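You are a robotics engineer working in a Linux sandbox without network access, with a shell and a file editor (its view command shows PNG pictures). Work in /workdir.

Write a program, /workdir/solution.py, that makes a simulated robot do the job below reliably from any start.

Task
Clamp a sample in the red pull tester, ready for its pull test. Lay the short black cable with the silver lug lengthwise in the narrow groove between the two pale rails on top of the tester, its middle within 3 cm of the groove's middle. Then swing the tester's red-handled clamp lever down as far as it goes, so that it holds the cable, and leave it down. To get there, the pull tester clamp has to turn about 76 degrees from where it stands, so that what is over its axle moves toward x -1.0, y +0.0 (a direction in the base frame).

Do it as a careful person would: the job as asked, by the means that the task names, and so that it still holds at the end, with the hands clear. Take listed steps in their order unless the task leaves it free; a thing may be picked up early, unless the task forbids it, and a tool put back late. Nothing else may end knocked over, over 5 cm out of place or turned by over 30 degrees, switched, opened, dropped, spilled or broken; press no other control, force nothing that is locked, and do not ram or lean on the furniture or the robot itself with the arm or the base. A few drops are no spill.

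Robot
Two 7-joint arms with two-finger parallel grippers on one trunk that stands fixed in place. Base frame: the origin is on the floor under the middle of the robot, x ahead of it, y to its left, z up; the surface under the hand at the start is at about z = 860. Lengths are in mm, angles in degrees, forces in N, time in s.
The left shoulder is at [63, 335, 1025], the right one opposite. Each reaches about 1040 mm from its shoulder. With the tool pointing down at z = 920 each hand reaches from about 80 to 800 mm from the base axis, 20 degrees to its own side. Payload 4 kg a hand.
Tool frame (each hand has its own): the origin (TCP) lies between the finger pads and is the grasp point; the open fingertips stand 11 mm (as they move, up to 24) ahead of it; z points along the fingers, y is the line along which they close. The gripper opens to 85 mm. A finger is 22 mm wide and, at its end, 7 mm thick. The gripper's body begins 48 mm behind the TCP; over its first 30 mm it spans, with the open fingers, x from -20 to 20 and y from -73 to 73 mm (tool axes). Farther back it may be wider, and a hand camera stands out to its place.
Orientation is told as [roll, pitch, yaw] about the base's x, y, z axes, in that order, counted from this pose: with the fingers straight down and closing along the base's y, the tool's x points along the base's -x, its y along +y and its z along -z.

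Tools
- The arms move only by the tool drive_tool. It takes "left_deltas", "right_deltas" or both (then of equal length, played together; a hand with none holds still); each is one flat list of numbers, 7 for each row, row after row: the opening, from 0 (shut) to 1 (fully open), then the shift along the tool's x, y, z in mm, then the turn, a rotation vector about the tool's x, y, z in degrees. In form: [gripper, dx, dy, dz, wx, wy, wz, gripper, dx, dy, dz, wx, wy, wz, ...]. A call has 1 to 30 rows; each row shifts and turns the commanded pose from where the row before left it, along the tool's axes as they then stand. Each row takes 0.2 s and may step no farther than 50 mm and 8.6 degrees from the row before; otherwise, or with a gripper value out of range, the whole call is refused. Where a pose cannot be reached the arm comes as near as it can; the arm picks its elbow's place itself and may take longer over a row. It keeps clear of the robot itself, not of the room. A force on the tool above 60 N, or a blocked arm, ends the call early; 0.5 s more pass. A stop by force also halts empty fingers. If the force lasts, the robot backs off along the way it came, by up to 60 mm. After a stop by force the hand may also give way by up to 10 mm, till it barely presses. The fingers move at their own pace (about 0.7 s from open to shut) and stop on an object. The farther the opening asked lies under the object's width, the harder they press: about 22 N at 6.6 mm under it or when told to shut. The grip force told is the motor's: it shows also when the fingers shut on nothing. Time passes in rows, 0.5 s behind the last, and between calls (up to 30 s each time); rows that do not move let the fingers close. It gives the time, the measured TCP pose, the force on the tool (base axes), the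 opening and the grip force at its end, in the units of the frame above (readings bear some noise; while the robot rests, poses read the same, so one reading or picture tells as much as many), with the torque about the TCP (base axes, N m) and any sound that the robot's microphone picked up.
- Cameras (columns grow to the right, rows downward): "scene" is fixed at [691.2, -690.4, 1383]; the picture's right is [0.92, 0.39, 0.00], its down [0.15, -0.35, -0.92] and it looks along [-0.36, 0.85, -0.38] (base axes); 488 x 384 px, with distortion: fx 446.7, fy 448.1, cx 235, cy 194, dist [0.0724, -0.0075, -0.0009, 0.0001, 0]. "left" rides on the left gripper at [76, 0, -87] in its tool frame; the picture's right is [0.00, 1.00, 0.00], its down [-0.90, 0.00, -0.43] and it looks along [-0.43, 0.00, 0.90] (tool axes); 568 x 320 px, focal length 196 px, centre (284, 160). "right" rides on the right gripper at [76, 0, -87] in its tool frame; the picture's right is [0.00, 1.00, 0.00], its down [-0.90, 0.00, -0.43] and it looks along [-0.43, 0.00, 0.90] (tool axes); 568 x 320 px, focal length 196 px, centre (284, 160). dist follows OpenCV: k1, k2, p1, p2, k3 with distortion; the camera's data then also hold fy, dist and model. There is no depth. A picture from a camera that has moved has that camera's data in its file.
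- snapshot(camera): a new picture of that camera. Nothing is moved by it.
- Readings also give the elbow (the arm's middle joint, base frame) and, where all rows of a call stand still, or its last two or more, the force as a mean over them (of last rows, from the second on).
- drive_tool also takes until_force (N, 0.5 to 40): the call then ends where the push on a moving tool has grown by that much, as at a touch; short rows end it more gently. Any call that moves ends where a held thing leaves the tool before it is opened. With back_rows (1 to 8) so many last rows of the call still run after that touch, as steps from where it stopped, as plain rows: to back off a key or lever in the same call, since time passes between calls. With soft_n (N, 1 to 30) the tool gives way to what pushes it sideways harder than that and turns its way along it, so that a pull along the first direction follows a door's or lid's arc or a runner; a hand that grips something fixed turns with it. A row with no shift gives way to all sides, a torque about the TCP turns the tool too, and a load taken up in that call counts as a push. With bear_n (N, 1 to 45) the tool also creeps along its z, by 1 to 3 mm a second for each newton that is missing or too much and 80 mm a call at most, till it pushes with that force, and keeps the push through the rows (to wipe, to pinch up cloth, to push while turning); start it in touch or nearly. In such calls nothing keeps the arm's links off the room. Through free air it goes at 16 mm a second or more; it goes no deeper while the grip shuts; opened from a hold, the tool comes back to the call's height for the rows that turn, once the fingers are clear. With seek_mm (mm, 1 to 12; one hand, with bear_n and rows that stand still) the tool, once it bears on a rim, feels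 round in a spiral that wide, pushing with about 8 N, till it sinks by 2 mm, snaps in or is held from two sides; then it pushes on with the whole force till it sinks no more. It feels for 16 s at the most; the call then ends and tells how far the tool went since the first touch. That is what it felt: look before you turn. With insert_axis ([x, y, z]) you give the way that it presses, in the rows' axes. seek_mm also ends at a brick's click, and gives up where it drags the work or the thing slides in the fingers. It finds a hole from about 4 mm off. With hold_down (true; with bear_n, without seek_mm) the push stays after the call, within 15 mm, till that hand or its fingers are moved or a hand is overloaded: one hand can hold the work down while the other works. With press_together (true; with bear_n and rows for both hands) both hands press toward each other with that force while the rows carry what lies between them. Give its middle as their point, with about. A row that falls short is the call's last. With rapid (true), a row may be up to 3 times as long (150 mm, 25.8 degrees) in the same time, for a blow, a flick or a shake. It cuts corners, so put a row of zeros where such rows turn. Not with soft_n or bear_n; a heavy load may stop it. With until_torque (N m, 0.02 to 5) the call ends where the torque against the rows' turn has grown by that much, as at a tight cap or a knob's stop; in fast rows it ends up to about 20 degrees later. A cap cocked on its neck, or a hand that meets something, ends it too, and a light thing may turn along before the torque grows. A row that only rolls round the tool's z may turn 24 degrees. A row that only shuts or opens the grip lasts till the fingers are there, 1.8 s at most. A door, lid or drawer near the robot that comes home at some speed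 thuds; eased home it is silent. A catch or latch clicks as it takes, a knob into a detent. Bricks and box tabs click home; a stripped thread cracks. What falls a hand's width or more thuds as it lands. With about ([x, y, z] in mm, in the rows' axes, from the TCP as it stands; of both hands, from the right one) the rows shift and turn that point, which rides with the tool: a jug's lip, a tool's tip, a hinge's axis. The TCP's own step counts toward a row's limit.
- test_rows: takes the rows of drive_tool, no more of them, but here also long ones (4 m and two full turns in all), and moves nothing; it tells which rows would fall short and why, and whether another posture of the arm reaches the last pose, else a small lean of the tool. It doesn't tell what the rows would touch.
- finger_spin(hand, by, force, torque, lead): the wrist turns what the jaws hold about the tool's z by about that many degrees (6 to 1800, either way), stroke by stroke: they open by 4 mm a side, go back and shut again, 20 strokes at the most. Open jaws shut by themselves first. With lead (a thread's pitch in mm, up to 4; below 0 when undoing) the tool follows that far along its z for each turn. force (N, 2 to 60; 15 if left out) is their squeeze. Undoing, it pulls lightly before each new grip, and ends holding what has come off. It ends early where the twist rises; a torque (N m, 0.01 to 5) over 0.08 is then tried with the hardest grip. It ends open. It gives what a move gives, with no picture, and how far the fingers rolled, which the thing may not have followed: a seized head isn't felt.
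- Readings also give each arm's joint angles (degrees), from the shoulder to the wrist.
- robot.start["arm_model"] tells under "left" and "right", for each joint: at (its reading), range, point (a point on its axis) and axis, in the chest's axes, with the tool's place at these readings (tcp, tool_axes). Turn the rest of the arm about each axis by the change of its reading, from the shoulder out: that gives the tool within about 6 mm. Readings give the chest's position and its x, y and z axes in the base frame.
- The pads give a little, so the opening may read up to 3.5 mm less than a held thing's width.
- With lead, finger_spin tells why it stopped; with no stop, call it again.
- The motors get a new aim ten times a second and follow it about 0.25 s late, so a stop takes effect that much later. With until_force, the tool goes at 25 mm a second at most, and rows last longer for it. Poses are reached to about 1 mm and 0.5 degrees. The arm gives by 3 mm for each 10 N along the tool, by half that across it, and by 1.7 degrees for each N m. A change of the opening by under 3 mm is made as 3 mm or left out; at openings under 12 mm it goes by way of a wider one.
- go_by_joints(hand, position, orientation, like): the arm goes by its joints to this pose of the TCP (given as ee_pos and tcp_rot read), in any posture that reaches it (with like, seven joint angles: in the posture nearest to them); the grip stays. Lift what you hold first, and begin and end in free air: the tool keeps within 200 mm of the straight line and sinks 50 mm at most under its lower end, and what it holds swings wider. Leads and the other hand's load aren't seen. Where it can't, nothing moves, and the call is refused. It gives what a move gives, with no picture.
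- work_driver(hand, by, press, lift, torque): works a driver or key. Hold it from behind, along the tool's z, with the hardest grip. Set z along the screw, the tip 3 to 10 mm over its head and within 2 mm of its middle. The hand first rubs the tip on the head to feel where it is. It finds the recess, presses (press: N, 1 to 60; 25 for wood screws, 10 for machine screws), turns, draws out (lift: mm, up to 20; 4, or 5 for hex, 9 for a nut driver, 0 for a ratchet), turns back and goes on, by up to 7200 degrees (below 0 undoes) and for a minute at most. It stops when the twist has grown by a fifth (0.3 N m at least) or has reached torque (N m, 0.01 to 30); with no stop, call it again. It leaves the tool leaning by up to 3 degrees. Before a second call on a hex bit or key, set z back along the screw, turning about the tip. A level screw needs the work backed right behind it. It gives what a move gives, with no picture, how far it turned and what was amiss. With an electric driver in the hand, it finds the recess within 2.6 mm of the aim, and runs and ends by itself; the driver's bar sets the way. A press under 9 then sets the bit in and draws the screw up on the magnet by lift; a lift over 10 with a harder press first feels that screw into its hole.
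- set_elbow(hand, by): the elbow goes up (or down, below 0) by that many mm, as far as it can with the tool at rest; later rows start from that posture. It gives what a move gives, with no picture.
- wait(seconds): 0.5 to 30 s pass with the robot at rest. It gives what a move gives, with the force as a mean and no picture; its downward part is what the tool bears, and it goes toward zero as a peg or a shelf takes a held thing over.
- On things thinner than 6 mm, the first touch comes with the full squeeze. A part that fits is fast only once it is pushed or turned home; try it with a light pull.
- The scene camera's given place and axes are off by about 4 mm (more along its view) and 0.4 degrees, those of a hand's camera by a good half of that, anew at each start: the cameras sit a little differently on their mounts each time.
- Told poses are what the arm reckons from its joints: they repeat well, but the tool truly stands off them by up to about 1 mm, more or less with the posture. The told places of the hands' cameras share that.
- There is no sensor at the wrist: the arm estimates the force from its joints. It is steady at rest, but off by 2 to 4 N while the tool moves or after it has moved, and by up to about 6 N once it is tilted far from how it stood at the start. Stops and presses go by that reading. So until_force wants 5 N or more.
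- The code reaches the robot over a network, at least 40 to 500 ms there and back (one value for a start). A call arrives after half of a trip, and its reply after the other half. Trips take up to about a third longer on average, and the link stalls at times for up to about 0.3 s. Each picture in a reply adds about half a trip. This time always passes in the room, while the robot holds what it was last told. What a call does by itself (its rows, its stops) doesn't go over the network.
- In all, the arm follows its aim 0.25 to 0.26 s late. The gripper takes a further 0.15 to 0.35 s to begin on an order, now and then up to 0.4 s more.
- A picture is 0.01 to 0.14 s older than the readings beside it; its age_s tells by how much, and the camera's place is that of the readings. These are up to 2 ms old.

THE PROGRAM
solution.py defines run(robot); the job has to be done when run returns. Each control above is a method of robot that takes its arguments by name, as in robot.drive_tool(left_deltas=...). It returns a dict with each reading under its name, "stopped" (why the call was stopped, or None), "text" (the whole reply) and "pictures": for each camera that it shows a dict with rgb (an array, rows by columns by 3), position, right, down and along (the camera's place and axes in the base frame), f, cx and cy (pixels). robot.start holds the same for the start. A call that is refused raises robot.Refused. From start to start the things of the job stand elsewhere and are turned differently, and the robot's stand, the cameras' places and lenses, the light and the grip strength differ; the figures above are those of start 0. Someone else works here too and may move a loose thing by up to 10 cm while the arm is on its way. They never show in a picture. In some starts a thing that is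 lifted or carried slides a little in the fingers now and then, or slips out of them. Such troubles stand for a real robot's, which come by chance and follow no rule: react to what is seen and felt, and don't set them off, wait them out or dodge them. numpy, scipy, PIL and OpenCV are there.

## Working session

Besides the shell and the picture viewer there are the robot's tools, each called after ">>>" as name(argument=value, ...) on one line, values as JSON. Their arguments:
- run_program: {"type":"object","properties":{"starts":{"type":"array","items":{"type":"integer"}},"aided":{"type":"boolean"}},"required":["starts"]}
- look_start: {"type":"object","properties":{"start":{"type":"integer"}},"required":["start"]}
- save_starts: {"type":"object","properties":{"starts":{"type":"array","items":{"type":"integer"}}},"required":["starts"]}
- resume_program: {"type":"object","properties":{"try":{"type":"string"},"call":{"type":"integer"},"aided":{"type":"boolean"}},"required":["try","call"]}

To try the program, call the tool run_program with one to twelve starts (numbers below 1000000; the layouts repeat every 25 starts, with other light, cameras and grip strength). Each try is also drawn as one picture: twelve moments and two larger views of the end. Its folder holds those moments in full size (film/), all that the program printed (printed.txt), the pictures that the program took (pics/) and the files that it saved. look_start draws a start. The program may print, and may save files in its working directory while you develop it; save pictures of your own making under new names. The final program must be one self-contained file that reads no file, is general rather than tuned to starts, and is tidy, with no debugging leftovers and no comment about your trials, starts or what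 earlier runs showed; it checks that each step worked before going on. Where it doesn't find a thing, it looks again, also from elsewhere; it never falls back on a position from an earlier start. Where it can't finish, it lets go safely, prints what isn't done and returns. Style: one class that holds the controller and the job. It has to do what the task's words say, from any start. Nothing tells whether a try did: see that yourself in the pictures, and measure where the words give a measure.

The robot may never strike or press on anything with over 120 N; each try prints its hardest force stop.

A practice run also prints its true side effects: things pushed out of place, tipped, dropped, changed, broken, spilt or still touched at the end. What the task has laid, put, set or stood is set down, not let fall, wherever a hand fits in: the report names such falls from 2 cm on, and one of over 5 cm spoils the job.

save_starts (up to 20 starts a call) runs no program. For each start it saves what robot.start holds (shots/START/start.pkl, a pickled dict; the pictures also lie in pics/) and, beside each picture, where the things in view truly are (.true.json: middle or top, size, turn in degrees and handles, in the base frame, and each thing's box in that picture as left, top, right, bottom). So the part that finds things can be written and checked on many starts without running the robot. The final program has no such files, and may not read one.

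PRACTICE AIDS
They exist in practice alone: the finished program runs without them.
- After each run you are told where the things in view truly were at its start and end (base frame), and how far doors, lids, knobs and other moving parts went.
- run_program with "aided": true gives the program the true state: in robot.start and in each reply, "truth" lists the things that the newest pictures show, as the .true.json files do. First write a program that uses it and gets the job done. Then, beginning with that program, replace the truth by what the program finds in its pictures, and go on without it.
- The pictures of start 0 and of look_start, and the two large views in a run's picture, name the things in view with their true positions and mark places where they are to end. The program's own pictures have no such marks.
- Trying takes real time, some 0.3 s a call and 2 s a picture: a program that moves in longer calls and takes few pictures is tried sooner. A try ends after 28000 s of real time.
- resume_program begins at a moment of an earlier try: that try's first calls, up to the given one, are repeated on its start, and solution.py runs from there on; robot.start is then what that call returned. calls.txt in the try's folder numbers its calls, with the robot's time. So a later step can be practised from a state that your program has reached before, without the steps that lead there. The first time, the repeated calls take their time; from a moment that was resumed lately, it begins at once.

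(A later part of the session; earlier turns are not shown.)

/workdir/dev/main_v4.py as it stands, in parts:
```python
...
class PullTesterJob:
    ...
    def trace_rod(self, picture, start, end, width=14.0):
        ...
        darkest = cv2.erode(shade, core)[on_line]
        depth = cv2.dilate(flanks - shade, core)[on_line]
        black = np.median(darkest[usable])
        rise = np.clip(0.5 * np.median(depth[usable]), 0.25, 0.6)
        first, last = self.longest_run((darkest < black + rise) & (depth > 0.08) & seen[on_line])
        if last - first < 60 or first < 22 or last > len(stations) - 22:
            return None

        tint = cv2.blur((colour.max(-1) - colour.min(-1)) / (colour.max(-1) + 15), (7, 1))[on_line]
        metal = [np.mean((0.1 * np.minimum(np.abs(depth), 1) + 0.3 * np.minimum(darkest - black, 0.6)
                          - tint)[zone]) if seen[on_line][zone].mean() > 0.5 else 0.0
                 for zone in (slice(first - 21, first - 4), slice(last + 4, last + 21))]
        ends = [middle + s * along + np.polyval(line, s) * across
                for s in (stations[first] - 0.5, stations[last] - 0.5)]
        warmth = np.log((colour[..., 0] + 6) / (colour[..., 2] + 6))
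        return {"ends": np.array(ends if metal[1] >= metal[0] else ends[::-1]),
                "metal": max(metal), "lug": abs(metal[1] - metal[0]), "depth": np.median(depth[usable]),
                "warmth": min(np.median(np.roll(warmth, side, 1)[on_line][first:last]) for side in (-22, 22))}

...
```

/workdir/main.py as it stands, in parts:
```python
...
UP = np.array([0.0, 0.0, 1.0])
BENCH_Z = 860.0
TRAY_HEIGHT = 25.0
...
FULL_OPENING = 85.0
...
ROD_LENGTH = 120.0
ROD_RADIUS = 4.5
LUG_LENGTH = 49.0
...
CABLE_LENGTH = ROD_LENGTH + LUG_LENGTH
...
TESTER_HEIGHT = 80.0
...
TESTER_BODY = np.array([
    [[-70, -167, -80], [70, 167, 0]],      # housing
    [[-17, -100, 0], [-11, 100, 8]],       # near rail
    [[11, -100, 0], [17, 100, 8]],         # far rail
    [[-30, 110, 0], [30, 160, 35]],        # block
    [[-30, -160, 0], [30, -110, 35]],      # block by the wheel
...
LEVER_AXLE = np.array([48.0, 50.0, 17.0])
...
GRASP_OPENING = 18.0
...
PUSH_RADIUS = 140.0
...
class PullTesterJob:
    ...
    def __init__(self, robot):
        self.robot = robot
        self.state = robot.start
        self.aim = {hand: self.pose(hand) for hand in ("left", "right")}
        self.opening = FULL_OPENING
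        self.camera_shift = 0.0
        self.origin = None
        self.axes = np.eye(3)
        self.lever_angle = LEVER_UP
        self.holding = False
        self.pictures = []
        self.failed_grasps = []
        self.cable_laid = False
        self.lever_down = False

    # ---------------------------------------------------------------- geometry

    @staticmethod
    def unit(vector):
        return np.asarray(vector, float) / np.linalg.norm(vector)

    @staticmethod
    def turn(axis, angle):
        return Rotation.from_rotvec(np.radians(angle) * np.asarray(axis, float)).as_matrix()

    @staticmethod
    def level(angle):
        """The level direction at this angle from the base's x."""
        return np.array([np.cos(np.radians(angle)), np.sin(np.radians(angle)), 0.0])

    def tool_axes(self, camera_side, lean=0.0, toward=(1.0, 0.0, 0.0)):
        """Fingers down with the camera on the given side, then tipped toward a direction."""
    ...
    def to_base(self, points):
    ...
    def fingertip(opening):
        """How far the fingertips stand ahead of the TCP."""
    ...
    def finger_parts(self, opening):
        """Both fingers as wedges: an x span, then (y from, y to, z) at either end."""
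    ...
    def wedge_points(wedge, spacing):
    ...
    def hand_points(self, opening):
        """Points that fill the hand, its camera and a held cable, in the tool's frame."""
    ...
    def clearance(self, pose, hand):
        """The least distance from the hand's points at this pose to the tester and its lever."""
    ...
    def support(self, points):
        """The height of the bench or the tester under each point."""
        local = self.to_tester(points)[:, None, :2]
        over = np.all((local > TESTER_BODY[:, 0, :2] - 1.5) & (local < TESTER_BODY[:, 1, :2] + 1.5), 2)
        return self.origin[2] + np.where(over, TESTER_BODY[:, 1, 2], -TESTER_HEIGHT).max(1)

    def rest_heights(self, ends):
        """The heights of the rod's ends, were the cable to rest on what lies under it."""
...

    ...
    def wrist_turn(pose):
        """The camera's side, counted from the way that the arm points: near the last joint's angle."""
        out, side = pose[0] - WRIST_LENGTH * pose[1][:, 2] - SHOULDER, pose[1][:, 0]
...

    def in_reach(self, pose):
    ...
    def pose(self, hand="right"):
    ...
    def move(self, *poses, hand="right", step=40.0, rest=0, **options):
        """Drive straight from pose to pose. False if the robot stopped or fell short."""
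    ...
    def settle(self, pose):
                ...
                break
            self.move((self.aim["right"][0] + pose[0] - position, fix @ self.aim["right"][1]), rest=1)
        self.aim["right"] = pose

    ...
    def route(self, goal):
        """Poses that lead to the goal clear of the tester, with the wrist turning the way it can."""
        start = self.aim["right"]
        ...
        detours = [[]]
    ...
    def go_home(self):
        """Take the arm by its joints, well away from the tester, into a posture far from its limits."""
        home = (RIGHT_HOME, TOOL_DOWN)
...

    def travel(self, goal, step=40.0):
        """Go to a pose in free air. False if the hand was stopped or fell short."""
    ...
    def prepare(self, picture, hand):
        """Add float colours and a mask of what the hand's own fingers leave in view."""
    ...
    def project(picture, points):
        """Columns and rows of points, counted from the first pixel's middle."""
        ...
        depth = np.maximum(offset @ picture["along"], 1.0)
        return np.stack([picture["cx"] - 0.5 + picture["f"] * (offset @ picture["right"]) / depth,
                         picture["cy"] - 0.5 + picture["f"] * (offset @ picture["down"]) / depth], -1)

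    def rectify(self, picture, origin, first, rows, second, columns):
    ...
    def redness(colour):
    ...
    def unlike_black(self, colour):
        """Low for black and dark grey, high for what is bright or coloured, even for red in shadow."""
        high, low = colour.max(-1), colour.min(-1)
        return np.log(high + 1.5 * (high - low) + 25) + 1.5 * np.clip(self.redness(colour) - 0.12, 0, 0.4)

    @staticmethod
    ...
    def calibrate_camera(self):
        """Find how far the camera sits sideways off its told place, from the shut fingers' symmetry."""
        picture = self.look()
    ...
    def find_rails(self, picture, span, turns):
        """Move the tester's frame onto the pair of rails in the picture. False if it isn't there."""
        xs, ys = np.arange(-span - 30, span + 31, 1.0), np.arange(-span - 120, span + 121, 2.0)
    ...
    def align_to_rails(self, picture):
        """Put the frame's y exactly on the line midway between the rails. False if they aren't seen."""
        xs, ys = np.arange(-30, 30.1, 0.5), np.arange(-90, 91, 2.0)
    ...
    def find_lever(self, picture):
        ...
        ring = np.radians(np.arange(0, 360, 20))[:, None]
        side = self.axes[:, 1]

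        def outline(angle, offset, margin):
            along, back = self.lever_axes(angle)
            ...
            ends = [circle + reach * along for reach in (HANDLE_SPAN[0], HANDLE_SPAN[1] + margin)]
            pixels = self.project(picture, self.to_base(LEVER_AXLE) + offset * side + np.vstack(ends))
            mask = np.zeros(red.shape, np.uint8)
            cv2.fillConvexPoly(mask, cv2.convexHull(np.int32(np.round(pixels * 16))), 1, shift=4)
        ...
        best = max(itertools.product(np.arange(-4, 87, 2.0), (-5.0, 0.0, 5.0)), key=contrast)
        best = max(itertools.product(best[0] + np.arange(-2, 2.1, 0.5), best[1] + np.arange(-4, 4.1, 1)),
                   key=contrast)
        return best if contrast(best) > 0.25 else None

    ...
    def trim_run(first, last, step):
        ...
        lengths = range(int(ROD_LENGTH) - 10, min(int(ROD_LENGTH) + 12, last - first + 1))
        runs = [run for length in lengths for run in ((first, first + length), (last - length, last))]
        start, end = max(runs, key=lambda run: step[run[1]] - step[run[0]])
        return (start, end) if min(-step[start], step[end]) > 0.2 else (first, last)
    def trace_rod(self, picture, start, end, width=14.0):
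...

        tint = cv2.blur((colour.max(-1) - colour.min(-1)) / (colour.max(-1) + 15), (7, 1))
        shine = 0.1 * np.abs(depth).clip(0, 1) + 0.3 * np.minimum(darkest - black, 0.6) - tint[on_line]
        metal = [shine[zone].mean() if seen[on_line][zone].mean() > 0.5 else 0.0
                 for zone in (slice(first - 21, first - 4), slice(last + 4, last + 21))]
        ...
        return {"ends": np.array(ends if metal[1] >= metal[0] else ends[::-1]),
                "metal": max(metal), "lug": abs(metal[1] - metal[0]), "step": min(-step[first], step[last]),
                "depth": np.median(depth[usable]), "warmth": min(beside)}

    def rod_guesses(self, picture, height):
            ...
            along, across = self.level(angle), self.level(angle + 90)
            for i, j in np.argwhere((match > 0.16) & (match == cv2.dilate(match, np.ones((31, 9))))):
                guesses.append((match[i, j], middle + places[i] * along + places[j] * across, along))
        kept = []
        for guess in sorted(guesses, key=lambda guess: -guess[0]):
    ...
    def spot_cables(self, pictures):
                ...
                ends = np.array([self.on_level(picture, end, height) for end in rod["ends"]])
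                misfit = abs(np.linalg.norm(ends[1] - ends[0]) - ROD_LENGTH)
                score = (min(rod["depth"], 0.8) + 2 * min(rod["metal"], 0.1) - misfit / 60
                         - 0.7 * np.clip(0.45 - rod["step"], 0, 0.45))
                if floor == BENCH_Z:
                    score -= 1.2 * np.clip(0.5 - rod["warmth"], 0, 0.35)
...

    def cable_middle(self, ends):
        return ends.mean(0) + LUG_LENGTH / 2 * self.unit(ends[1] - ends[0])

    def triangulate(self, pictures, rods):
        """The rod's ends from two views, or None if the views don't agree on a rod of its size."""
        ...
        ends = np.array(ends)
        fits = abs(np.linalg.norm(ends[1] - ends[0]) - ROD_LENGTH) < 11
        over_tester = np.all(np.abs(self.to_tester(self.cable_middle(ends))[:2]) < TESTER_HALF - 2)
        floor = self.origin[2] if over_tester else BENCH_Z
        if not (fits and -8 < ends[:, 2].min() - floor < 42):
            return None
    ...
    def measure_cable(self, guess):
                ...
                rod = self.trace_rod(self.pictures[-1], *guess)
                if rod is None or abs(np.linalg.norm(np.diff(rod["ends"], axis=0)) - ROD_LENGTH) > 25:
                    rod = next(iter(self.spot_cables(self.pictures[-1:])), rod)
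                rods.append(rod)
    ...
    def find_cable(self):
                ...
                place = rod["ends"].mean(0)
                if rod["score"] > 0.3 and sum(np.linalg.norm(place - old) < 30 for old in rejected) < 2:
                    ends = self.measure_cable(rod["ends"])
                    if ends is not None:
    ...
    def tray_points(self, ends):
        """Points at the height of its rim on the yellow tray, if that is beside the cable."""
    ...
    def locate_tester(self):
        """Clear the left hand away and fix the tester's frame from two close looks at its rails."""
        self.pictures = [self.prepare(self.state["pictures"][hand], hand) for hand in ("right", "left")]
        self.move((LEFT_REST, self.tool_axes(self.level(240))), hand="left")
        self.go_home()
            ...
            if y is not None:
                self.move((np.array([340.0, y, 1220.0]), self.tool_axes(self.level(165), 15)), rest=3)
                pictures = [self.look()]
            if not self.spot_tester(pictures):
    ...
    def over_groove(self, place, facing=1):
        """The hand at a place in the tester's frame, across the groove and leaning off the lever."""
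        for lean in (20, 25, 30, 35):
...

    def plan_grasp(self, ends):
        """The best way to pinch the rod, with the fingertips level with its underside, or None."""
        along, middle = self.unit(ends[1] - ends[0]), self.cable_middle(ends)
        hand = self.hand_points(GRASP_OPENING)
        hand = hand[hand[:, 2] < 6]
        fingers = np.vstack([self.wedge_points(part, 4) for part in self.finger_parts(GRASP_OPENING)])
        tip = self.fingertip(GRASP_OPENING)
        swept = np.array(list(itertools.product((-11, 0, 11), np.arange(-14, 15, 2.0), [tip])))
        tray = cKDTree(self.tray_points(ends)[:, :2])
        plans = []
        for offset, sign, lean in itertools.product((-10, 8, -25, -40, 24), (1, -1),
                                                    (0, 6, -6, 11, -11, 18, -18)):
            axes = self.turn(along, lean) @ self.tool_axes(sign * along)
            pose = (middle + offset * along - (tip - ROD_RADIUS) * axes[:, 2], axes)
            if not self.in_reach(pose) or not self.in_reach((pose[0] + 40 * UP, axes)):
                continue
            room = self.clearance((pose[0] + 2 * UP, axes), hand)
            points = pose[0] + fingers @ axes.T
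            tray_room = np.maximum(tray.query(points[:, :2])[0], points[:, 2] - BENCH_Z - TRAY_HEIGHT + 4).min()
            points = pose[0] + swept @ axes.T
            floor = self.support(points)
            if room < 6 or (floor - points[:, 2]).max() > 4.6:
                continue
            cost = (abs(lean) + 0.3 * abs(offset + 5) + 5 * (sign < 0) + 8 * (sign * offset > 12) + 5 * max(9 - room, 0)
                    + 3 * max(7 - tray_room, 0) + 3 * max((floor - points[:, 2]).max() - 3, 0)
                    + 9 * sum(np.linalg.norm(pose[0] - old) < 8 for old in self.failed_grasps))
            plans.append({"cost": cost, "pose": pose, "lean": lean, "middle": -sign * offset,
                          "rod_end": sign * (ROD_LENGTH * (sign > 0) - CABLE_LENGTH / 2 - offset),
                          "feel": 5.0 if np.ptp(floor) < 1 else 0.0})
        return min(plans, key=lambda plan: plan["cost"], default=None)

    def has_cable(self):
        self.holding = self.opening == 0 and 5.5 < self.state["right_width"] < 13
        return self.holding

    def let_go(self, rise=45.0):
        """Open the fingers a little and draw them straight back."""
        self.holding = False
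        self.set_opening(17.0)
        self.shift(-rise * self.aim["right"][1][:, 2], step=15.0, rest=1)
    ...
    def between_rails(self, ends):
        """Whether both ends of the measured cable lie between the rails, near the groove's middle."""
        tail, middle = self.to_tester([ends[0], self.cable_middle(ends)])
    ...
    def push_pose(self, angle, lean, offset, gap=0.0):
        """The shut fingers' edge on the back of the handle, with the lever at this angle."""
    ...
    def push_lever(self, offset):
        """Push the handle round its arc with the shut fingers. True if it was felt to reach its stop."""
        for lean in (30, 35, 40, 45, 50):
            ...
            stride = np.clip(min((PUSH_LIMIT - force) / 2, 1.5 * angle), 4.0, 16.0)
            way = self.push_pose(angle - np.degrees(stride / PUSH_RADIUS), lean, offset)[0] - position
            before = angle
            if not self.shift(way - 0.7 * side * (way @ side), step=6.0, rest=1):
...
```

```bash
cd /workdir && python3 - <<'EOF'
s=open('main.py').read()
def R(a,b):
    global s
    assert s.count(a)==1,(s.count(a),a)
    s=s.replace(a,b)
R('''        over = np.all((local > TESTER_BODY[:, 0, :2] - 1.5) & (local < TESTER_BODY[:, 1, :2] + 1.5), 2)
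        return self.origin[2] + np.where(over, TESTER_BODY[:, 1, 2], -TESTER_HEIGHT).max(1)
''','''        low, high = TESTER_BODY.transpose(1, 0, 2)
        over = np.all((local > low[:, :2] - 1.5) & (local < high[:, :2] + 1.5), 2)
        return self.origin[2] + np.where(over, high[:, 2], -TESTER_HEIGHT).max(1)
''')
R("The camera's side, counted from the way that the arm points: near the last joint's angle.","The camera's side, counted from the way the arm points: near the last joint's angle.")
R('''            self.move((self.aim["right"][0] + pose[0] - position, fix @ self.aim["right"][1]), rest=1)
''','''            aim = self.aim["right"]
            self.move((aim[0] + pose[0] - position, fix @ aim[1]), rest=1)
''')
R("Poses that lead to the goal clear of the tester, with the wrist turning the way it can.","Poses that lead to the goal clear of the tester, turning the wrist the way it can go.")
R("Take the arm by its joints, well away from the tester, into a posture far from its limits.","Draw back from the tester and take the arm into a posture far from its joints' ends.")
R('''        return np.stack([picture["cx"] - 0.5 + picture["f"] * (offset @ picture["right"]) / depth,
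                         picture["cy"] - 0.5 + picture["f"] * (offset @ picture["down"]) / depth], -1)
''','''        return np.stack([picture[middle] - 0.5 + picture["f"] * (offset @ picture[axis]) / depth
                         for middle, axis in (("cx", "right"), ("cy", "down"))], -1)
''')
R("Low for black and dark grey, high for what is bright or coloured, even for red in shadow.","Low for black and dark grey, high for what is bright or coloured, even shaded red.")
R('''        return np.log(high + 1.5 * (high - low) + 25) + 1.5 * np.clip(self.redness(colour) - 0.12, 0, 0.4)
''','''        red = np.clip(self.redness(colour) - 0.12, 0, 0.4)
        return np.log(high + 1.5 * (high - low) + 25) + 1.5 * red
''')
R("Find how far the camera sits sideways off its told place, from the shut fingers' symmetry.","Find from the shut fingers' symmetry how far the camera sits beside its told place.")
R("Move the tester's frame onto the pair of rails in the picture. False if it isn't there.","Move the tester's frame onto the pair of rails in the picture. False if it has none.")
R("Put the frame's y exactly on the line midway between the rails. False if they aren't seen.","Put the frame's y on the line midway between the rails. False if they aren't seen.")
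R('''            pixels = self.project(picture, self.to_base(LEVER_AXLE) + offset * side + np.vstack(ends))
''','''            pixels = self.project(picture, axle + offset * side + np.vstack(ends))
''')
R('''        side = self.axes[:, 1]

        def outline''','''        axle, side = self.to_base(LEVER_AXLE), self.axes[:, 1]

        def outline''')
R('''        best = max(itertools.product(best[0] + np.arange(-2, 2.1, 0.5), best[1] + np.arange(-4, 4.1, 1)),
                   key=contrast)
''','''        angles, offsets = best[0] + np.arange(-2, 2.1, 0.5), best[1] + np.arange(-4, 4.1, 1)
        best = max(itertools.product(angles, offsets), key=contrast)
''')
R('''        runs = [run for length in lengths for run in ((first, first + length), (last - length, last))]
''','''        runs = [run for size in lengths for run in ((first, first + size), (last - size, last))]
''')
R('''        tint = cv2.blur((colour.max(-1) - colour.min(-1)) / (colour.max(-1) + 15), (7, 1))
        shine = 0.1 * np.abs(depth).clip(0, 1) + 0.3 * np.minimum(darkest - black, 0.6) - tint[on_line]
''','''        tint = cv2.blur((colour.max(-1) - colour.min(-1)) / (colour.max(-1) + 15), (7, 1))[on_line]
        shine = 0.1 * np.abs(depth).clip(0, 1) + 0.3 * np.minimum(darkest - black, 0.6) - tint
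''')
R('''                "metal": max(metal), "lug": abs(metal[1] - metal[0]), "step": min(-step[first], step[last]),
                "depth": np.median(depth[usable]), "warmth": min(beside)}
''','''                "metal": max(metal), "lug": abs(metal[1] - metal[0]), "warmth": min(beside),
                "step": min(-step[first], step[last]), "depth": np.median(depth[usable])}
''')
R('''            for i, j in np.argwhere((match > 0.16) & (match == cv2.dilate(match, np.ones((31, 9))))):
                guesses.append((match[i, j], middle + places[i] * along + places[j] * across, along))
''','''            peaks = (match > 0.16) & (match == cv2.dilate(match, np.ones((31, 9))))
            guesses += [(match[i, j], middle + places[i] * along + places[j] * across, along)
                        for i, j in np.argwhere(peaks)]
''')
R('''                if rod is None or abs(np.linalg.norm(np.diff(rod["ends"], axis=0)) - ROD_LENGTH) > 25:
''','''                if rod is None or self.length_misfit(rod["ends"]) > 25:
''')
R('''                misfit = abs(np.linalg.norm(ends[1] - ends[0]) - ROD_LENGTH)
                score = (min(rod["depth"], 0.8) + 2 * min(rod["metal"], 0.1) - misfit / 60
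                         - 0.7 * np.clip(0.45 - rod["step"], 0, 0.45))
''','''                score = (min(rod["depth"], 0.8) + 2 * min(rod["metal"], 0.1)
                         - self.length_misfit(ends) / 60 - 0.7 * np.clip(0.45 - rod["step"], 0, 0.45))
'''.replace("- self.length_misfit(ends) / 60 - 0.7 * np.clip(0.45 - rod[\"step\"], 0, 0.45))","- 0.7 * np.clip(0.45 - rod[\"step\"], 0, 0.45)\n                         - self.length_misfit(ends) / 60)"))
R('''        fits = abs(np.linalg.norm(ends[1] - ends[0]) - ROD_LENGTH) < 11
''','')
R("        if not (fits and -8 < ends[:, 2].min() - floor < 42):","        if not (self.length_misfit(ends) < 11 and -8 < ends[:, 2].min() - floor < 42):")
R('''    def cable_middle(self, ends):
        return ends.mean(0) + LUG_LENGTH / 2 * self.unit(ends[1] - ends[0])

''','')
R('''    def rest_heights(self, ends):''','''    @staticmethod
    def length_misfit(ends):
        return abs(np.linalg.norm(ends[1] - ends[0]) - ROD_LENGTH)

    def cable_middle(self, ends):
        """The middle of the whole cable, from the ends of its rod, lug end last."""
        return ends.mean(0) + LUG_LENGTH / 2 * self.unit(ends[1] - ends[0])

    def rest_heights(self, ends):''')
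R('''                if rod["score"] > 0.3 and sum(np.linalg.norm(place - old) < 30 for old in rejected) < 2:
''','''                rejections = sum(np.linalg.norm(place - old) < 30 for old in rejected)
                if rod["score"] > 0.3 and rejections < 2:
''')
R('''        self.pictures = [self.prepare(self.state["pictures"][hand], hand) for hand in ("right", "left")]
''','''        self.pictures = [self.prepare(self.robot.start["pictures"][hand], hand)
                         for hand in ("right", "left")]
''')
R('''                self.move((np.array([340.0, y, 1220.0]), self.tool_axes(self.level(165), 15)), rest=3)
''','''                overview = (np.array([340.0, y, 1220.0]), self.tool_axes(self.level(165), 15))
                self.move(overview, rest=3)
''')
R("The hand at a place in the tester's frame, across the groove and leaning off the lever.","The hand at a place in the tester's frame, astride the groove, leaning off the lever.")
old=s[s.index('    def plan_grasp(self, ends):'):s.index('    def has_cable')]
R(old,'''    def plan_grasp(self, ends):
        """The best way to pinch the rod, with the fingertips level with its underside, or None.

        The plan's middle and rod_end tell how far ahead of the fingers these will be.
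        """
        along, middle = self.unit(ends[1] - ends[0]), self.cable_middle(ends)
        hand = self.hand_points(GRASP_OPENING)
        hand = hand[hand[:, 2] < 6]
        fingers = np.vstack([self.wedge_points(part, 4)
                             for part in self.finger_parts(GRASP_OPENING)])
        tip = self.fingertip(GRASP_OPENING)
        swept = np.array(list(itertools.product((-11, 0, 11), np.arange(-14, 15, 2.0), [tip])))
        tray = cKDTree(self.tray_points(ends)[:, :2])
        plans = []
        for offset, sign, lean in itertools.product((-10, 8, -25, -40, 24), (1, -1),
                                                    (0, 6, -6, 11, -11, 18, -18)):
            axes = self.turn(along, lean) @ self.tool_axes(sign * along)
            position = middle + offset * along - (tip - ROD_RADIUS) * axes[:, 2]
            if not all(self.in_reach((position + rise * UP, axes)) for rise in (0, 40)):
                continue
            room = self.clearance((position + 2 * UP, axes), hand)
            points = position + swept @ axes.T
            floor = self.support(points)
            sinking = (floor - points[:, 2]).max()
            if room < 6 or sinking > 4.6:
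                continue
            points = position + fingers @ axes.T
            over_rim = points[:, 2] - BENCH_Z - TRAY_HEIGHT + 4
            tray_room = np.maximum(tray.query(points[:, :2])[0], over_rim).min()
            cost = (abs(lean) + 0.3 * abs(offset + 5) + 5 * (sign < 0) + 8 * (sign * offset > 12)
                    + 5 * max(9 - room, 0) + 3 * max(7 - tray_room, 0) + 3 * max(sinking - 3, 0)
                    + 9 * sum(np.linalg.norm(position - old) < 8 for old in self.failed_grasps))
            plans.append({"cost": cost, "pose": (position, axes), "lean": lean,
                          "middle": -sign * offset,
                          "rod_end": sign * (ROD_LENGTH * (sign > 0) - CABLE_LENGTH / 2 - offset),
                          "feel": 5.0 if np.ptp(floor) < 1 else 0.0})
        return min(plans, key=lambda plan: plan["cost"], default=None)

''')
R("Whether both ends of the measured cable lie between the rails, near the groove's middle.","Whether the measured cable has both ends between the rails and its middle in place.")
R("Push the handle round its arc with the shut fingers. True if it was felt to reach its stop.","Push the handle round its arc with the shut fingers. True if it got to its stop.")
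R('''            way = self.push_pose(angle - np.degrees(stride / PUSH_RADIUS), lean, offset)[0] - position
''','''            ahead = angle - np.degrees(stride / PUSH_RADIUS)
            way = self.push_pose(ahead, lean, offset)[0] - position
''')
R('''        self.opening = FULL_OPENING
        for place, lean in (((-125, 35, 200), 25), ((-160, 10, 160), 20), ((-90, 60, 235), 25)):
            self.travel((self.to_base(place), self.tool_axes(-self.axes[:, 0], lean, self.axes[:, 0])))
''','''        self.opening = FULL_OPENING
        forward = self.axes[:, 0]
        for place, lean in (((-125, 35, 200), 25), ((-160, 10, 160), 20), ((-90, 60, 235), 25)):
            self.travel((self.to_base(place), self.tool_axes(-forward, lean, forward)))
''')
R('''    def has_cable(self):
''','''    def has_cable(self):
        """Whether the shut fingers stand as far apart as the rod is thick."""
''')
open('main.py','w').write(s)
EOF
awk 'length>100{print FILENAME":"FNR": "length": "$0}' main.py; python3 dev/t1.py | cut -c1-200; cat main.py dev/tail.py > solution.py; wc -l main.py
```

```text
0:0.94/0.00 1:0.81/0.45 2:0.99/0.26 3:0.97/0.05 4:0.81/0.00 5:0.82/0.33 6:0.88/0.22 7:0.86/0.05 8:0.85/0.00 9:0.92/0.00 10:0.76/0.00 11:0.97/0.00 12:0.91/0.20 13:0.83/0.16 14:0.94/0.00 15:0.89/0.00 16
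1108 main.py
```

>>> run_program(starts=[103,108,109,110,111,112,113,114])

```text
start 103: the program ran to its end; ended at 89 s after 57 calls; force stops 0; side effects: none; picture: runs/020_start103/film.png
truly, at the start (base frame, mm): crimped cable tail middle [302.0, -305.0, 865.0], turned 90.0 degrees; pull tester groove top [600.0, -60.0, 940.0], turned -90.0 degrees; pull tester clamp middle [634.0, -10.0, 1037.0], turned to 80.0 degrees (shut 0.0, open 80.0); bag of cable ties middle [431.0, 99.0, 866.0]; pull tester zero button middle [524.0, -110.0, 912.0], slid to -0.0 (shut 0.0, open 4.0); pull tester wheel middle [608.0, -256.0, 990.0], turned to 0.0 degrees (shut 0.0, open 360.0); hot air dial middle [490.0, 325.0, 891.0], turned to 0.0 degrees (shut 0.0, open 120.0); length of yellow wire middle [398.0, 352.0, 862.0]; stripped cable tail middle [415.0, -380.0, 868.0], turned -90.0 degrees; sleeved cable tail middle [379.0, 366.0, 865.0], turned -94.0 degrees; stripped cable tail middle [440.0, -380.0, 868.0], turned -90.0 degrees; stripped tail tray middle [440.0, -380.0, 872.0], turned -180.0 degrees; stripped cable tail middle [465.0, -380.0, 868.0], turned -90.0 degrees
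truly, at the end (base frame, mm): crimped cable tail middle [602.0, -57.0, 945.0], turned 89.0 degrees; pull tester groove top [600.0, -60.0, 940.0], turned -90.0 degrees; pull tester clamp middle [567.0, -10.0, 957.0], turned to -0.0 degrees (shut 0.0, open 80.0); pull tester zero button middle [524.0, -110.0, 912.0], slid to -0.0 (shut 0.0, open 4.0); pull tester wheel middle [608.0, -256.0, 990.0], turned to 0.0 degrees (shut 0.0, open 360.0); bag of cable ties middle [431.0, 99.0, 866.0]; sleeved cable tail middle [379.0, 366.0, 865.0], turned -94.0 degrees; length of yellow wire middle [398.0, 352.0, 862.0]; stripped cable tail middle [440.0, -380.0, 868.0], turned -90.0 degrees; stripped cable tail middle [415.0, -380.0, 868.0], turned -90.0 degrees; stripped cable tail middle [465.0, -380.0, 868.0], turned -90.0 degrees; drill feed lever middle [536.0, 827.0, 1300.0], turned to -0.0 degrees (shut 0.0, open 80.0); stripped tail tray middle [440.0, -380.0, 872.0], turned -180.0 degrees; wiring bench first drawer middle [481.0, -50.0, 735.0], slid to 0.0 (shut 0.0, open 360.0); hot air dial middle [490.0, 325.0, 891.0], turned to 0.0 degrees (shut 0.0, open 120.0)
truly, parts that move: pull tester clamp turns from 0 (shut) to 80 (open) degrees: 80 at the start, -0 to 80 on the way, -0 at the end; pull tester zero button slides from 0 (shut) to 4 (open) mm: -0 at the start, -0 to -0 on the way, -0 at the end; pull tester wheel turns from 0 (shut) to 360 (open) degrees: 0 at the start, 0 to 0 on the way, 0 at the end; hot air dial turns from 0 (shut) to 120 (open) degrees: 0 at the start, 0 to 0 on the way, 0 at the end; drill feed lever turns from 0 (shut) to 80 (open) degrees: -0 at the start, -0 to -0 on the way, -0 at the end; wiring bench first drawer slides from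 0 (shut) to 360 (open) mm: 0 at the start, 0 to 0 on the way, 0 at the end
Done: the cable lies in the groove and the clamp lever is down.

start 108: the program ran to its end; ended at 81 s after 56 calls; force stops 0; side effects: none; picture: runs/020_start108/film.png
truly, at the start (base frame, mm): crimped cable tail middle [297.0, 84.0, 865.0], turned 90.0 degrees; pull tester groove top [600.0, -10.0, 940.0], turned -90.0 degrees; pull tester clamp middle [634.0, 40.0, 1037.0], turned to 80.0 degrees (shut 0.0, open 80.0); pull tester zero button middle [524.0, -60.0, 912.0], slid to -0.0 (shut 0.0, open 4.0); pull tester wheel middle [608.0, -206.0, 990.0], turned to 0.0 degrees (shut 0.0, open 360.0); bag of cable ties middle [431.0, 149.0, 866.0]; stripped cable tail middle [415.0, -330.0, 868.0], turned -90.0 degrees; stripped cable tail middle [440.0, -330.0, 868.0], turned -90.0 degrees; stripped tail tray middle [440.0, -330.0, 872.0], turned -180.0 degrees; stripped cable tail middle [465.0, -330.0, 868.0], turned -90.0 degrees; hot air dial middle [490.0, 375.0, 891.0], turned to 0.0 degrees (shut 0.0, open 120.0); length of yellow wire middle [398.0, 402.0, 862.0]; sleeved cable tail middle [379.0, 416.0, 865.0], turned -94.0 degrees
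truly, at the end (base frame, mm): crimped cable tail middle [599.0, -9.0, 945.0], turned 90.0 degrees; pull tester groove top [600.0, -10.0, 940.0], turned -90.0 degrees; pull tester clamp middle [567.0, 40.0, 957.0], turned to -0.0 degrees (shut 0.0, open 80.0); pull tester zero button middle [524.0, -60.0, 912.0], slid to -0.0 (shut 0.0, open 4.0); pull tester wheel middle [608.0, -206.0, 990.0], turned to 0.0 degrees (shut 0.0, open 360.0); bag of cable ties middle [431.0, 149.0, 866.0]; sleeved cable tail middle [379.0, 416.0, 865.0], turned -94.0 degrees; length of yellow wire middle [398.0, 402.0, 862.0]; stripped cable tail middle [440.0, -330.0, 868.0], turned -90.0 degrees; stripped cable tail middle [415.0, -330.0, 868.0], turned -90.0 degrees; stripped cable tail middle [465.0, -330.0, 868.0], turned -90.0 degrees; hot air dial middle [490.0, 375.0, 891.0], turned to 0.0 degrees (shut 0.0, open 120.0); stripped tail tray middle [440.0, -330.0, 872.0], turned -180.0 degrees; wiring bench first drawer middle [481.0, 0.0, 735.0], slid to 0.0 (shut 0.0, open 360.0)
truly, parts that move: pull tester clamp turns from 0 (shut) to 80 (open) degrees: 80 at the start, -0 to 80 on the way, -0 at the end; pull tester zero button slides from 0 (shut) to 4 (open) mm: -0 at the start, -0 to -0 on the way, -0 at the end; pull tester wheel turns from 0 (shut) to 360 (open) degrees: 0 at the start, 0 to 0 on the way, 0 at the end; hot air dial turns from 0 (shut) to 120 (open) degrees: 0 at the start, 0 to 0 on the way, 0 at the end; wiring bench first drawer slides from 0 (shut) to 360 (open) mm: 0 at the start, 0 to 0 on the way, 0 at the end
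Done: the cable lies in the groove and the clamp lever is down.

start 109: the program ran to its end; ended at 79 s after 56 calls; force stops 0; side effects: none; picture: runs/020_start109/film.png
truly, at the start (base frame, mm): crimped cable tail middle [341.0, 40.0, 865.0], turned 90.0 degrees; pull tester groove top [600.0, -10.0, 940.0], turned -90.0 degrees; pull tester clamp middle [634.0, 40.0, 1037.0], turned to 80.0 degrees (shut 0.0, open 80.0); pull tester zero button middle [524.0, -60.0, 912.0], slid to -0.0 (shut 0.0, open 4.0); pull tester wheel middle [608.0, -206.0, 990.0], turned to 0.0 degrees (shut 0.0, open 360.0); bag of cable ties middle [431.0, 149.0, 866.0]; stripped cable tail middle [415.0, -330.0, 868.0], turned -90.0 degrees; stripped cable tail middle [440.0, -330.0, 868.0], turned -90.0 degrees; stripped tail tray middle [440.0, -330.0, 872.0], turned -180.0 degrees; stripped cable tail middle [465.0, -330.0, 868.0], turned -90.0 degrees; hot air dial middle [490.0, 375.0, 891.0], turned to 0.0 degrees (shut 0.0, open 120.0); length of yellow wire middle [398.0, 402.0, 862.0]; sleeved cable tail middle [379.0, 416.0, 865.0], turned -94.0 degrees
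truly, at the end (base frame, mm): crimped cable tail middle [603.0, -10.0, 945.0], turned 90.0 degrees; pull tester groove top [600.0, -10.0, 940.0], turned -90.0 degrees; pull tester clamp middle [567.0, 40.0, 957.0], turned to -0.0 degrees (shut 0.0, open 80.0); pull tester zero button middle [524.0, -60.0, 912.0], slid to -0.0 (shut 0.0, open 4.0); pull tester wheel middle [608.0, -206.0, 990.0], turned to 0.0 degrees (shut 0.0, open 360.0); bag of cable ties middle [431.0, 149.0, 866.0]; sleeved cable tail middle [379.0, 416.0, 865.0], turned -94.0 degrees; length of yellow wire middle [398.0, 402.0, 862.0]; stripped cable tail middle [440.0, -330.0, 868.0], turned -90.0 degrees; stripped cable tail middle [415.0, -330.0, 868.0], turned -90.0 degrees; stripped cable tail middle [465.0, -330.0, 868.0], turned -90.0 degrees; hot air dial middle [490.0, 375.0, 891.0], turned to 0.0 degrees (shut 0.0, open 120.0); stripped tail tray middle [440.0, -330.0, 872.0], turned -180.0 degrees; wiring bench first drawer middle [481.0, 0.0, 735.0], slid to 0.0 (shut 0.0, open 360.0)
truly, parts that move: pull tester clamp turns from 0 (shut) to 80 (open) degrees: 80 at the start, -0 to 80 on the way, -0 at the end; pull tester zero button slides from 0 (shut) to 4 (open) mm: -0 at the start, -0 to -0 on the way, -0 at the end; pull tester wheel turns from 0 (shut) to 360 (open) degrees: 0 at the start, 0 to 0 on the way, 0 at the end; hot air dial turns from 0 (shut) to 120 (open) degrees: 0 at the start, 0 to 0 on the way, 0 at the end; wiring bench first drawer slides from 0 (shut) to 360 (open) mm: 0 at the start, 0 to 0 on the way, 0 at the end
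Done: the cable lies in the groove and the clamp lever is down.

start 110: the program ran to its end; ended at 122 s after 69 calls; force stops 0; side effects: none; picture: runs/020_start110/film.png
truly, at the start (base frame, mm): crimped cable tail middle [538.0, -132.0, 865.0], turned 90.0 degrees; pull tester groove top [650.0, -10.0, 940.0], turned -90.0 degrees; pull tester clamp middle [684.0, 40.0, 1037.0], turned to 80.0 degrees (shut 0.0, open 80.0); bag of cable ties middle [481.0, 149.0, 866.0]; stripped cable tail middle [465.0, -330.0, 868.0], turned -90.0 degrees; pull tester wheel middle [658.0, -206.0, 990.0], turned to 0.0 degrees (shut 0.0, open 360.0); pull tester zero button middle [574.0, -60.0, 912.0], slid to -0.0 (shut 0.0, open 4.0); stripped cable tail middle [490.0, -330.0, 868.0], turned -90.0 degrees; stripped tail tray middle [490.0, -330.0, 872.0], turned -180.0 degrees; stripped cable tail middle [515.0, -330.0, 868.0], turned -90.0 degrees; hot air dial middle [540.0, 375.0, 891.0], turned to 0.0 degrees (shut 0.0, open 120.0); length of yellow wire middle [448.0, 402.0, 862.0]; sleeved cable tail middle [429.0, 416.0, 865.0], turned -94.0 degrees
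truly, at the end (base frame, mm): crimped cable tail middle [651.0, -10.0, 945.0], turned 90.0 degrees; pull tester groove top [650.0, -10.0, 940.0], turned -90.0 degrees; pull tester clamp middle [617.0, 40.0, 957.0], turned to -0.0 degrees (shut 0.0, open 80.0); pull tester zero button middle [574.0, -60.0, 912.0], slid to -0.0 (shut 0.0, open 4.0); pull tester wheel middle [658.0, -206.0, 990.0], turned to 0.0 degrees (shut 0.0, open 360.0); bag of cable ties middle [481.0, 149.0, 866.0]; sleeved cable tail middle [429.0, 416.0, 865.0], turned -94.0 degrees; stripped cable tail middle [490.0, -330.0, 868.0], turned -90.0 degrees; stripped cable tail middle [465.0, -330.0, 868.0], turned -90.0 degrees; stripped cable tail middle [515.0, -330.0, 868.0], turned -90.0 degrees; stripped tail tray middle [490.0, -330.0, 872.0], turned -180.0 degrees; length of yellow wire middle [448.0, 402.0, 862.0]; wiring bench first drawer middle [531.0, 0.0, 735.0], slid to 0.0 (shut 0.0, open 360.0); hot air dial middle [540.0, 375.0, 891.0], turned to 0.0 degrees (shut 0.0, open 120.0)
truly, parts that move: pull tester clamp turns from 0 (shut) to 80 (open) degrees: 80 at the start, -0 to 80 on the way, -0 at the end; pull tester wheel turns from 0 (shut) to 360 (open) degrees: 0 at the start, 0 to 0 on the way, 0 at the end; pull tester zero button slides from 0 (shut) to 4 (open) mm: -0 at the start, -0 to -0 on the way, -0 at the end; hot air dial turns from 0 (shut) to 120 (open) degrees: 0 at the start, 0 to 0 on the way, 0 at the end; wiring bench first drawer slides from 0 (shut) to 360 (open) mm: 0 at the start, 0 to 0 on the way, 0 at the end
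Done: the cable lies in the groove and the clamp lever is down.

start 111: the program ran to its end; ended at 105 s after 56 calls; force stops 0; side effects: none; picture: runs/020_start111/film.png
truly, at the start (base frame, mm): crimped cable tail middle [335.0, -16.0, 865.0], turned 90.0 degrees; pull tester groove top [600.0, 40.0, 940.0], turned -90.0 degrees; pull tester clamp middle [634.0, 90.0, 1037.0], turned to 80.0 degrees (shut 0.0, open 80.0); pull tester wheel middle [608.0, -156.0, 990.0], turned to 0.0 degrees (shut 0.0, open 360.0); pull tester zero button middle [524.0, -10.0, 912.0], slid to -0.0 (shut 0.0, open 4.0); bag of cable ties middle [431.0, 199.0, 866.0]; stripped cable tail middle [415.0, -280.0, 868.0], turned -90.0 degrees; stripped cable tail middle [440.0, -280.0, 868.0], turned -90.0 degrees; stripped tail tray middle [440.0, -280.0, 872.0], turned -180.0 degrees; stripped cable tail middle [465.0, -280.0, 868.0], turned -90.0 degrees; hot air dial middle [490.0, 425.0, 891.0], turned to -0.0 degrees (shut 0.0, open 120.0); length of yellow wire middle [398.0, 452.0, 862.0]
truly, at the end (base frame, mm): crimped cable tail middle [604.0, 41.0, 945.0], turned 91.0 degrees; pull tester groove top [600.0, 40.0, 940.0], turned -90.0 degrees; pull tester clamp middle [567.0, 90.0, 957.0], turned to -0.0 degrees (shut 0.0, open 80.0); pull tester zero button middle [524.0, -10.0, 912.0], slid to -0.0 (shut 0.0, open 4.0); pull tester wheel middle [608.0, -156.0, 990.0], turned to 0.0 degrees (shut 0.0, open 360.0); bag of cable ties middle [431.0, 199.0, 866.0]; sleeved cable tail middle [379.0, 466.0, 865.0], turned -94.0 degrees; length of yellow wire middle [398.0, 452.0, 862.0]; hot air dial middle [490.0, 425.0, 891.0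], turned to -0.0 degrees (shut 0.0, open 120.0); stripped cable tail middle [440.0, -280.0, 868.0], turned -90.0 degrees; stripped cable tail middle [415.0, -280.0, 868.0], turned -90.0 degrees; stripped cable tail middle [465.0, -280.0, 868.0], turned -90.0 degrees; stripped tail tray middle [440.0, -280.0, 872.0], turned -180.0 degrees; wiring bench first drawer middle [481.0, 50.0, 735.0], slid to 0.0 (shut 0.0, open 360.0)
truly, parts that move: pull tester clamp turns from 0 (shut) to 80 (open) degrees: 80 at the start, -0 to 80 on the way, -0 at the end; pull tester wheel turns from 0 (shut) to 360 (open) degrees: 0 at the start, 0 to 0 on the way, 0 at the end; pull tester zero button slides from 0 (shut) to 4 (open) mm: -0 at the start, -0 to -0 on the way, -0 at the end; hot air dial turns from 0 (shut) to 120 (open) degrees: -0 at the start, -0 to -0 on the way, -0 at the end; wiring bench first drawer slides from 0 (shut) to 360 (open) mm: 0 at the start, 0 to 0 on the way, 0 at the end
Done: the cable lies in the groove and the clamp lever is down.

start 112: the program ran to its end; ended at 94 s after 59 calls; force stops 0; side effects: none; picture: runs/020_start112/film.png
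truly, at the start (base frame, mm): crimped cable tail middle [308.0, -292.0, 865.0], turned 90.0 degrees; pull tester groove top [600.0, -10.0, 940.0], turned -90.0 degrees; pull tester clamp middle [634.0, 40.0, 1037.0], turned to 80.0 degrees (shut 0.0, open 80.0); pull tester wheel middle [608.0, -206.0, 990.0], turned to 0.0 degrees (shut 0.0, open 360.0); bag of cable ties middle [431.0, 149.0, 866.0]; pull tester zero button middle [524.0, -60.0, 912.0], slid to -0.0 (shut 0.0, open 4.0); stripped cable tail middle [415.0, -330.0, 868.0], turned -90.0 degrees; stripped cable tail middle [440.0, -330.0, 868.0], turned -90.0 degrees; stripped tail tray middle [440.0, -330.0, 872.0], turned -180.0 degrees; stripped cable tail middle [465.0, -330.0, 868.0], turned -90.0 degrees; hot air dial middle [490.0, 375.0, 891.0], turned to -0.0 degrees (shut 0.0, open 120.0); length of yellow wire middle [398.0, 402.0, 862.0]; sleeved cable tail middle [379.0, 416.0, 865.0], turned -94.0 degrees
truly, at the end (base frame, mm): crimped cable tail middle [602.0, -11.0, 945.0], turned 91.0 degrees; pull tester groove top [600.0, -10.0, 940.0], turned -90.0 degrees; pull tester clamp middle [567.0, 40.0, 957.0], turned to -0.0 degrees (shut 0.0, open 80.0); pull tester zero button middle [524.0, -60.0, 912.0], slid to -0.0 (shut 0.0, open 4.0); pull tester wheel middle [608.0, -206.0, 990.0], turned to 0.0 degrees (shut 0.0, open 360.0); bag of cable ties middle [431.0, 149.0, 866.0]; sleeved cable tail middle [379.0, 416.0, 865.0], turned -94.0 degrees; length of yellow wire middle [398.0, 402.0, 862.0]; stripped cable tail middle [440.0, -330.0, 868.0], turned -90.0 degrees; stripped cable tail middle [415.0, -330.0, 868.0], turned -90.0 degrees; hot air dial middle [490.0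, 375.0, 891.0], turned to -0.0 degrees (shut 0.0, open 120.0); stripped cable tail middle [465.0, -330.0, 868.0], turned -90.0 degrees; stripped tail tray middle [440.0, -330.0, 872.0], turned -180.0 degrees; wiring bench first drawer middle [481.0, 0.0, 735.0], slid to 0.0 (shut 0.0, open 360.0)
truly, parts that move: pull tester clamp turns from 0 (shut) to 80 (open) degrees: 80 at the start, -0 to 80 on the way, -0 at the end; pull tester wheel turns from 0 (shut) to 360 (open) degrees: 0 at the start, 0 to 0 on the way, 0 at the end; pull tester zero button slides from 0 (shut) to 4 (open) mm: -0 at the start, -0 to -0 on the way, -0 at the end; hot air dial turns from 0 (shut) to 120 (open) degrees: -0 at the start, -0 to -0 on the way, -0 at the end; wiring bench first drawer slides from 0 (shut) to 360 (open) mm: 0 at the start, 0 to 0 on the way, 0 at the end; crimp press guard slides from 0 (shut) to 80 (open) mm: 80 at the start, 80 to 80 on the way, 80 at the end; crimp press ram slides from 0 (shut) to 44 (open) mm: -0 at the start, -0 to -0 on the way, -0 at the end
Done: the cable lies in the groove and the clamp lever is down.

start 113: the program ran to its end; ended at 83 s after 58 calls; force stops 0; side effects: none; picture: runs/020_start113/film.png
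truly, at the start (base frame, mm): crimped cable tail middle [430.0, -181.0, 865.0], turned 90.0 degrees; pull tester groove top [700.0, -60.0, 940.0], turned -90.0 degrees; pull tester clamp middle [734.0, -10.0, 1037.0], turned to 80.0 degrees (shut 0.0, open 80.0); bag of cable ties middle [531.0, 99.0, 866.0]; pull tester zero button middle [624.0, -110.0, 912.0], slid to -0.0 (shut 0.0, open 4.0); stripped cable tail middle [515.0, -380.0, 868.0], turned -90.0 degrees; length of yellow wire middle [498.0, 352.0, 862.0]; stripped cable tail middle [540.0, -380.0, 868.0], turned -90.0 degrees; hot air dial middle [590.0, 325.0, 891.0], turned to -0.0 degrees (shut 0.0, open 120.0); pull tester wheel middle [708.0, -256.0, 990.0], turned to 0.0 degrees (shut 0.0, open 360.0); sleeved cable tail middle [479.0, 366.0, 865.0], turned -94.0 degrees; stripped tail tray middle [540.0, -380.0, 872.0], turned -180.0 degrees
truly, at the end (base frame, mm): crimped cable tail middle [703.0, -60.0, 945.0], turned 91.0 degrees; pull tester groove top [700.0, -60.0, 940.0], turned -90.0 degrees; pull tester clamp middle [667.0, -10.0, 957.0], turned to -0.0 degrees (shut 0.0, open 80.0); pull tester zero button middle [624.0, -110.0, 912.0], slid to -0.0 (shut 0.0, open 4.0); pull tester wheel middle [708.0, -256.0, 990.0], turned to 0.0 degrees (shut 0.0, open 360.0); bag of cable ties middle [531.0, 99.0, 866.0]; stripped cable tail middle [540.0, -380.0, 868.0], turned -90.0 degrees; stripped cable tail middle [515.0, -380.0, 868.0], turned -90.0 degrees; stripped cable tail middle [565.0, -380.0, 868.0], turned -90.0 degrees; stripped tail tray middle [540.0, -380.0, 872.0], turned -180.0 degrees; wiring bench first drawer middle [581.0, -50.0, 735.0], slid to 0.0 (shut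 0.0, open 360.0); sleeved cable tail middle [479.0, 366.0, 865.0], turned -94.0 degrees
truly, parts that move: pull tester clamp turns from 0 (shut) to 80 (open) degrees: 80 at the start, -0 to 80 on the way, -0 at the end; pull tester zero button slides from 0 (shut) to 4 (open) mm: -0 at the start, -0 to -0 on the way, -0 at the end; hot air dial turns from 0 (shut) to 120 (open) degrees: -0 at the start, -0 to -0 on the way, -0 at the end; pull tester wheel turns from 0 (shut) to 360 (open) degrees: 0 at the start, 0 to 0 on the way, 0 at the end; wiring bench first drawer slides from 0 (shut) to 360 (open) mm: 0 at the start, 0 to 0 on the way, 0 at the end
Done: the cable lies in the groove and the clamp lever is down.

start 114: the program ran to its end; ended at 82 s after 58 calls; force stops 0; side effects: none; picture: runs/020_start114/film.png
truly, at the start (base frame, mm): crimped cable tail middle [299.0, -120.0, 865.0], turned 90.0 degrees; pull tester groove top [600.0, 40.0, 940.0], turned -90.0 degrees; pull tester clamp middle [634.0, 90.0, 1037.0], turned to 80.0 degrees (shut 0.0, open 80.0); pull tester wheel middle [608.0, -156.0, 990.0], turned to 0.0 degrees (shut 0.0, open 360.0); pull tester zero button middle [524.0, -10.0, 912.0], slid to -0.0 (shut 0.0, open 4.0); bag of cable ties middle [431.0, 199.0, 866.0]; stripped cable tail middle [415.0, -280.0, 868.0], turned -90.0 degrees; stripped cable tail middle [440.0, -280.0, 868.0], turned -90.0 degrees; stripped tail tray middle [440.0, -280.0, 872.0], turned -180.0 degrees; stripped cable tail middle [465.0, -280.0, 868.0], turned -90.0 degrees; hot air dial middle [490.0, 425.0, 891.0], turned to -0.0 degrees (shut 0.0, open 120.0)
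truly, at the end (base frame, mm): crimped cable tail middle [602.0, 38.0, 945.0], turned 90.0 degrees; pull tester groove top [600.0, 40.0, 940.0], turned -90.0 degrees; pull tester clamp middle [567.0, 90.0, 957.0], turned to -0.0 degrees (shut 0.0, open 80.0); pull tester zero button middle [524.0, -10.0, 912.0], slid to -0.0 (shut 0.0, open 4.0); pull tester wheel middle [608.0, -156.0, 990.0], turned to 0.0 degrees (shut 0.0, open 360.0); bag of cable ties middle [431.0, 199.0, 866.0]; sleeved cable tail middle [379.0, 466.0, 865.0], turned -94.0 degrees; length of yellow wire middle [398.0, 452.0, 862.0]; hot air dial middle [490.0, 425.0, 891.0], turned to -0.0 degrees (shut 0.0, open 120.0); stripped cable tail middle [440.0, -280.0, 868.0], turned -90.0 degrees; stripped cable tail middle [415.0, -280.0, 868.0], turned -90.0 degrees; stripped cable tail middle [465.0, -280.0, 868.0], turned -90.0 degrees; stripped tail tray middle [440.0, -280.0, 872.0], turned -180.0 degrees; wiring bench first drawer middle [481.0, 50.0, 735.0], slid to 0.0 (shut 0.0, open 360.0)
truly, parts that move: pull tester clamp turns from 0 (shut) to 80 (open) degrees: 80 at the start, -0 to 80 on the way, -0 at the end; pull tester wheel turns from 0 (shut) to 360 (open) degrees: 0 at the start, 0 to 0 on the way, 0 at the end; pull tester zero button slides from 0 (shut) to 4 (open) mm: -0 at the start, -0 to -0 on the way, -0 at the end; hot air dial turns from 0 (shut) to 120 (open) degrees: -0 at the start, -0 to -0 on the way, -0 at the end; wiring bench first drawer slides from 0 (shut) to 360 (open) mm: 0 at the start, 0 to 0 on the way, 0 at the end
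Done: the cable lies in the groove and the clamp lever is down.
```

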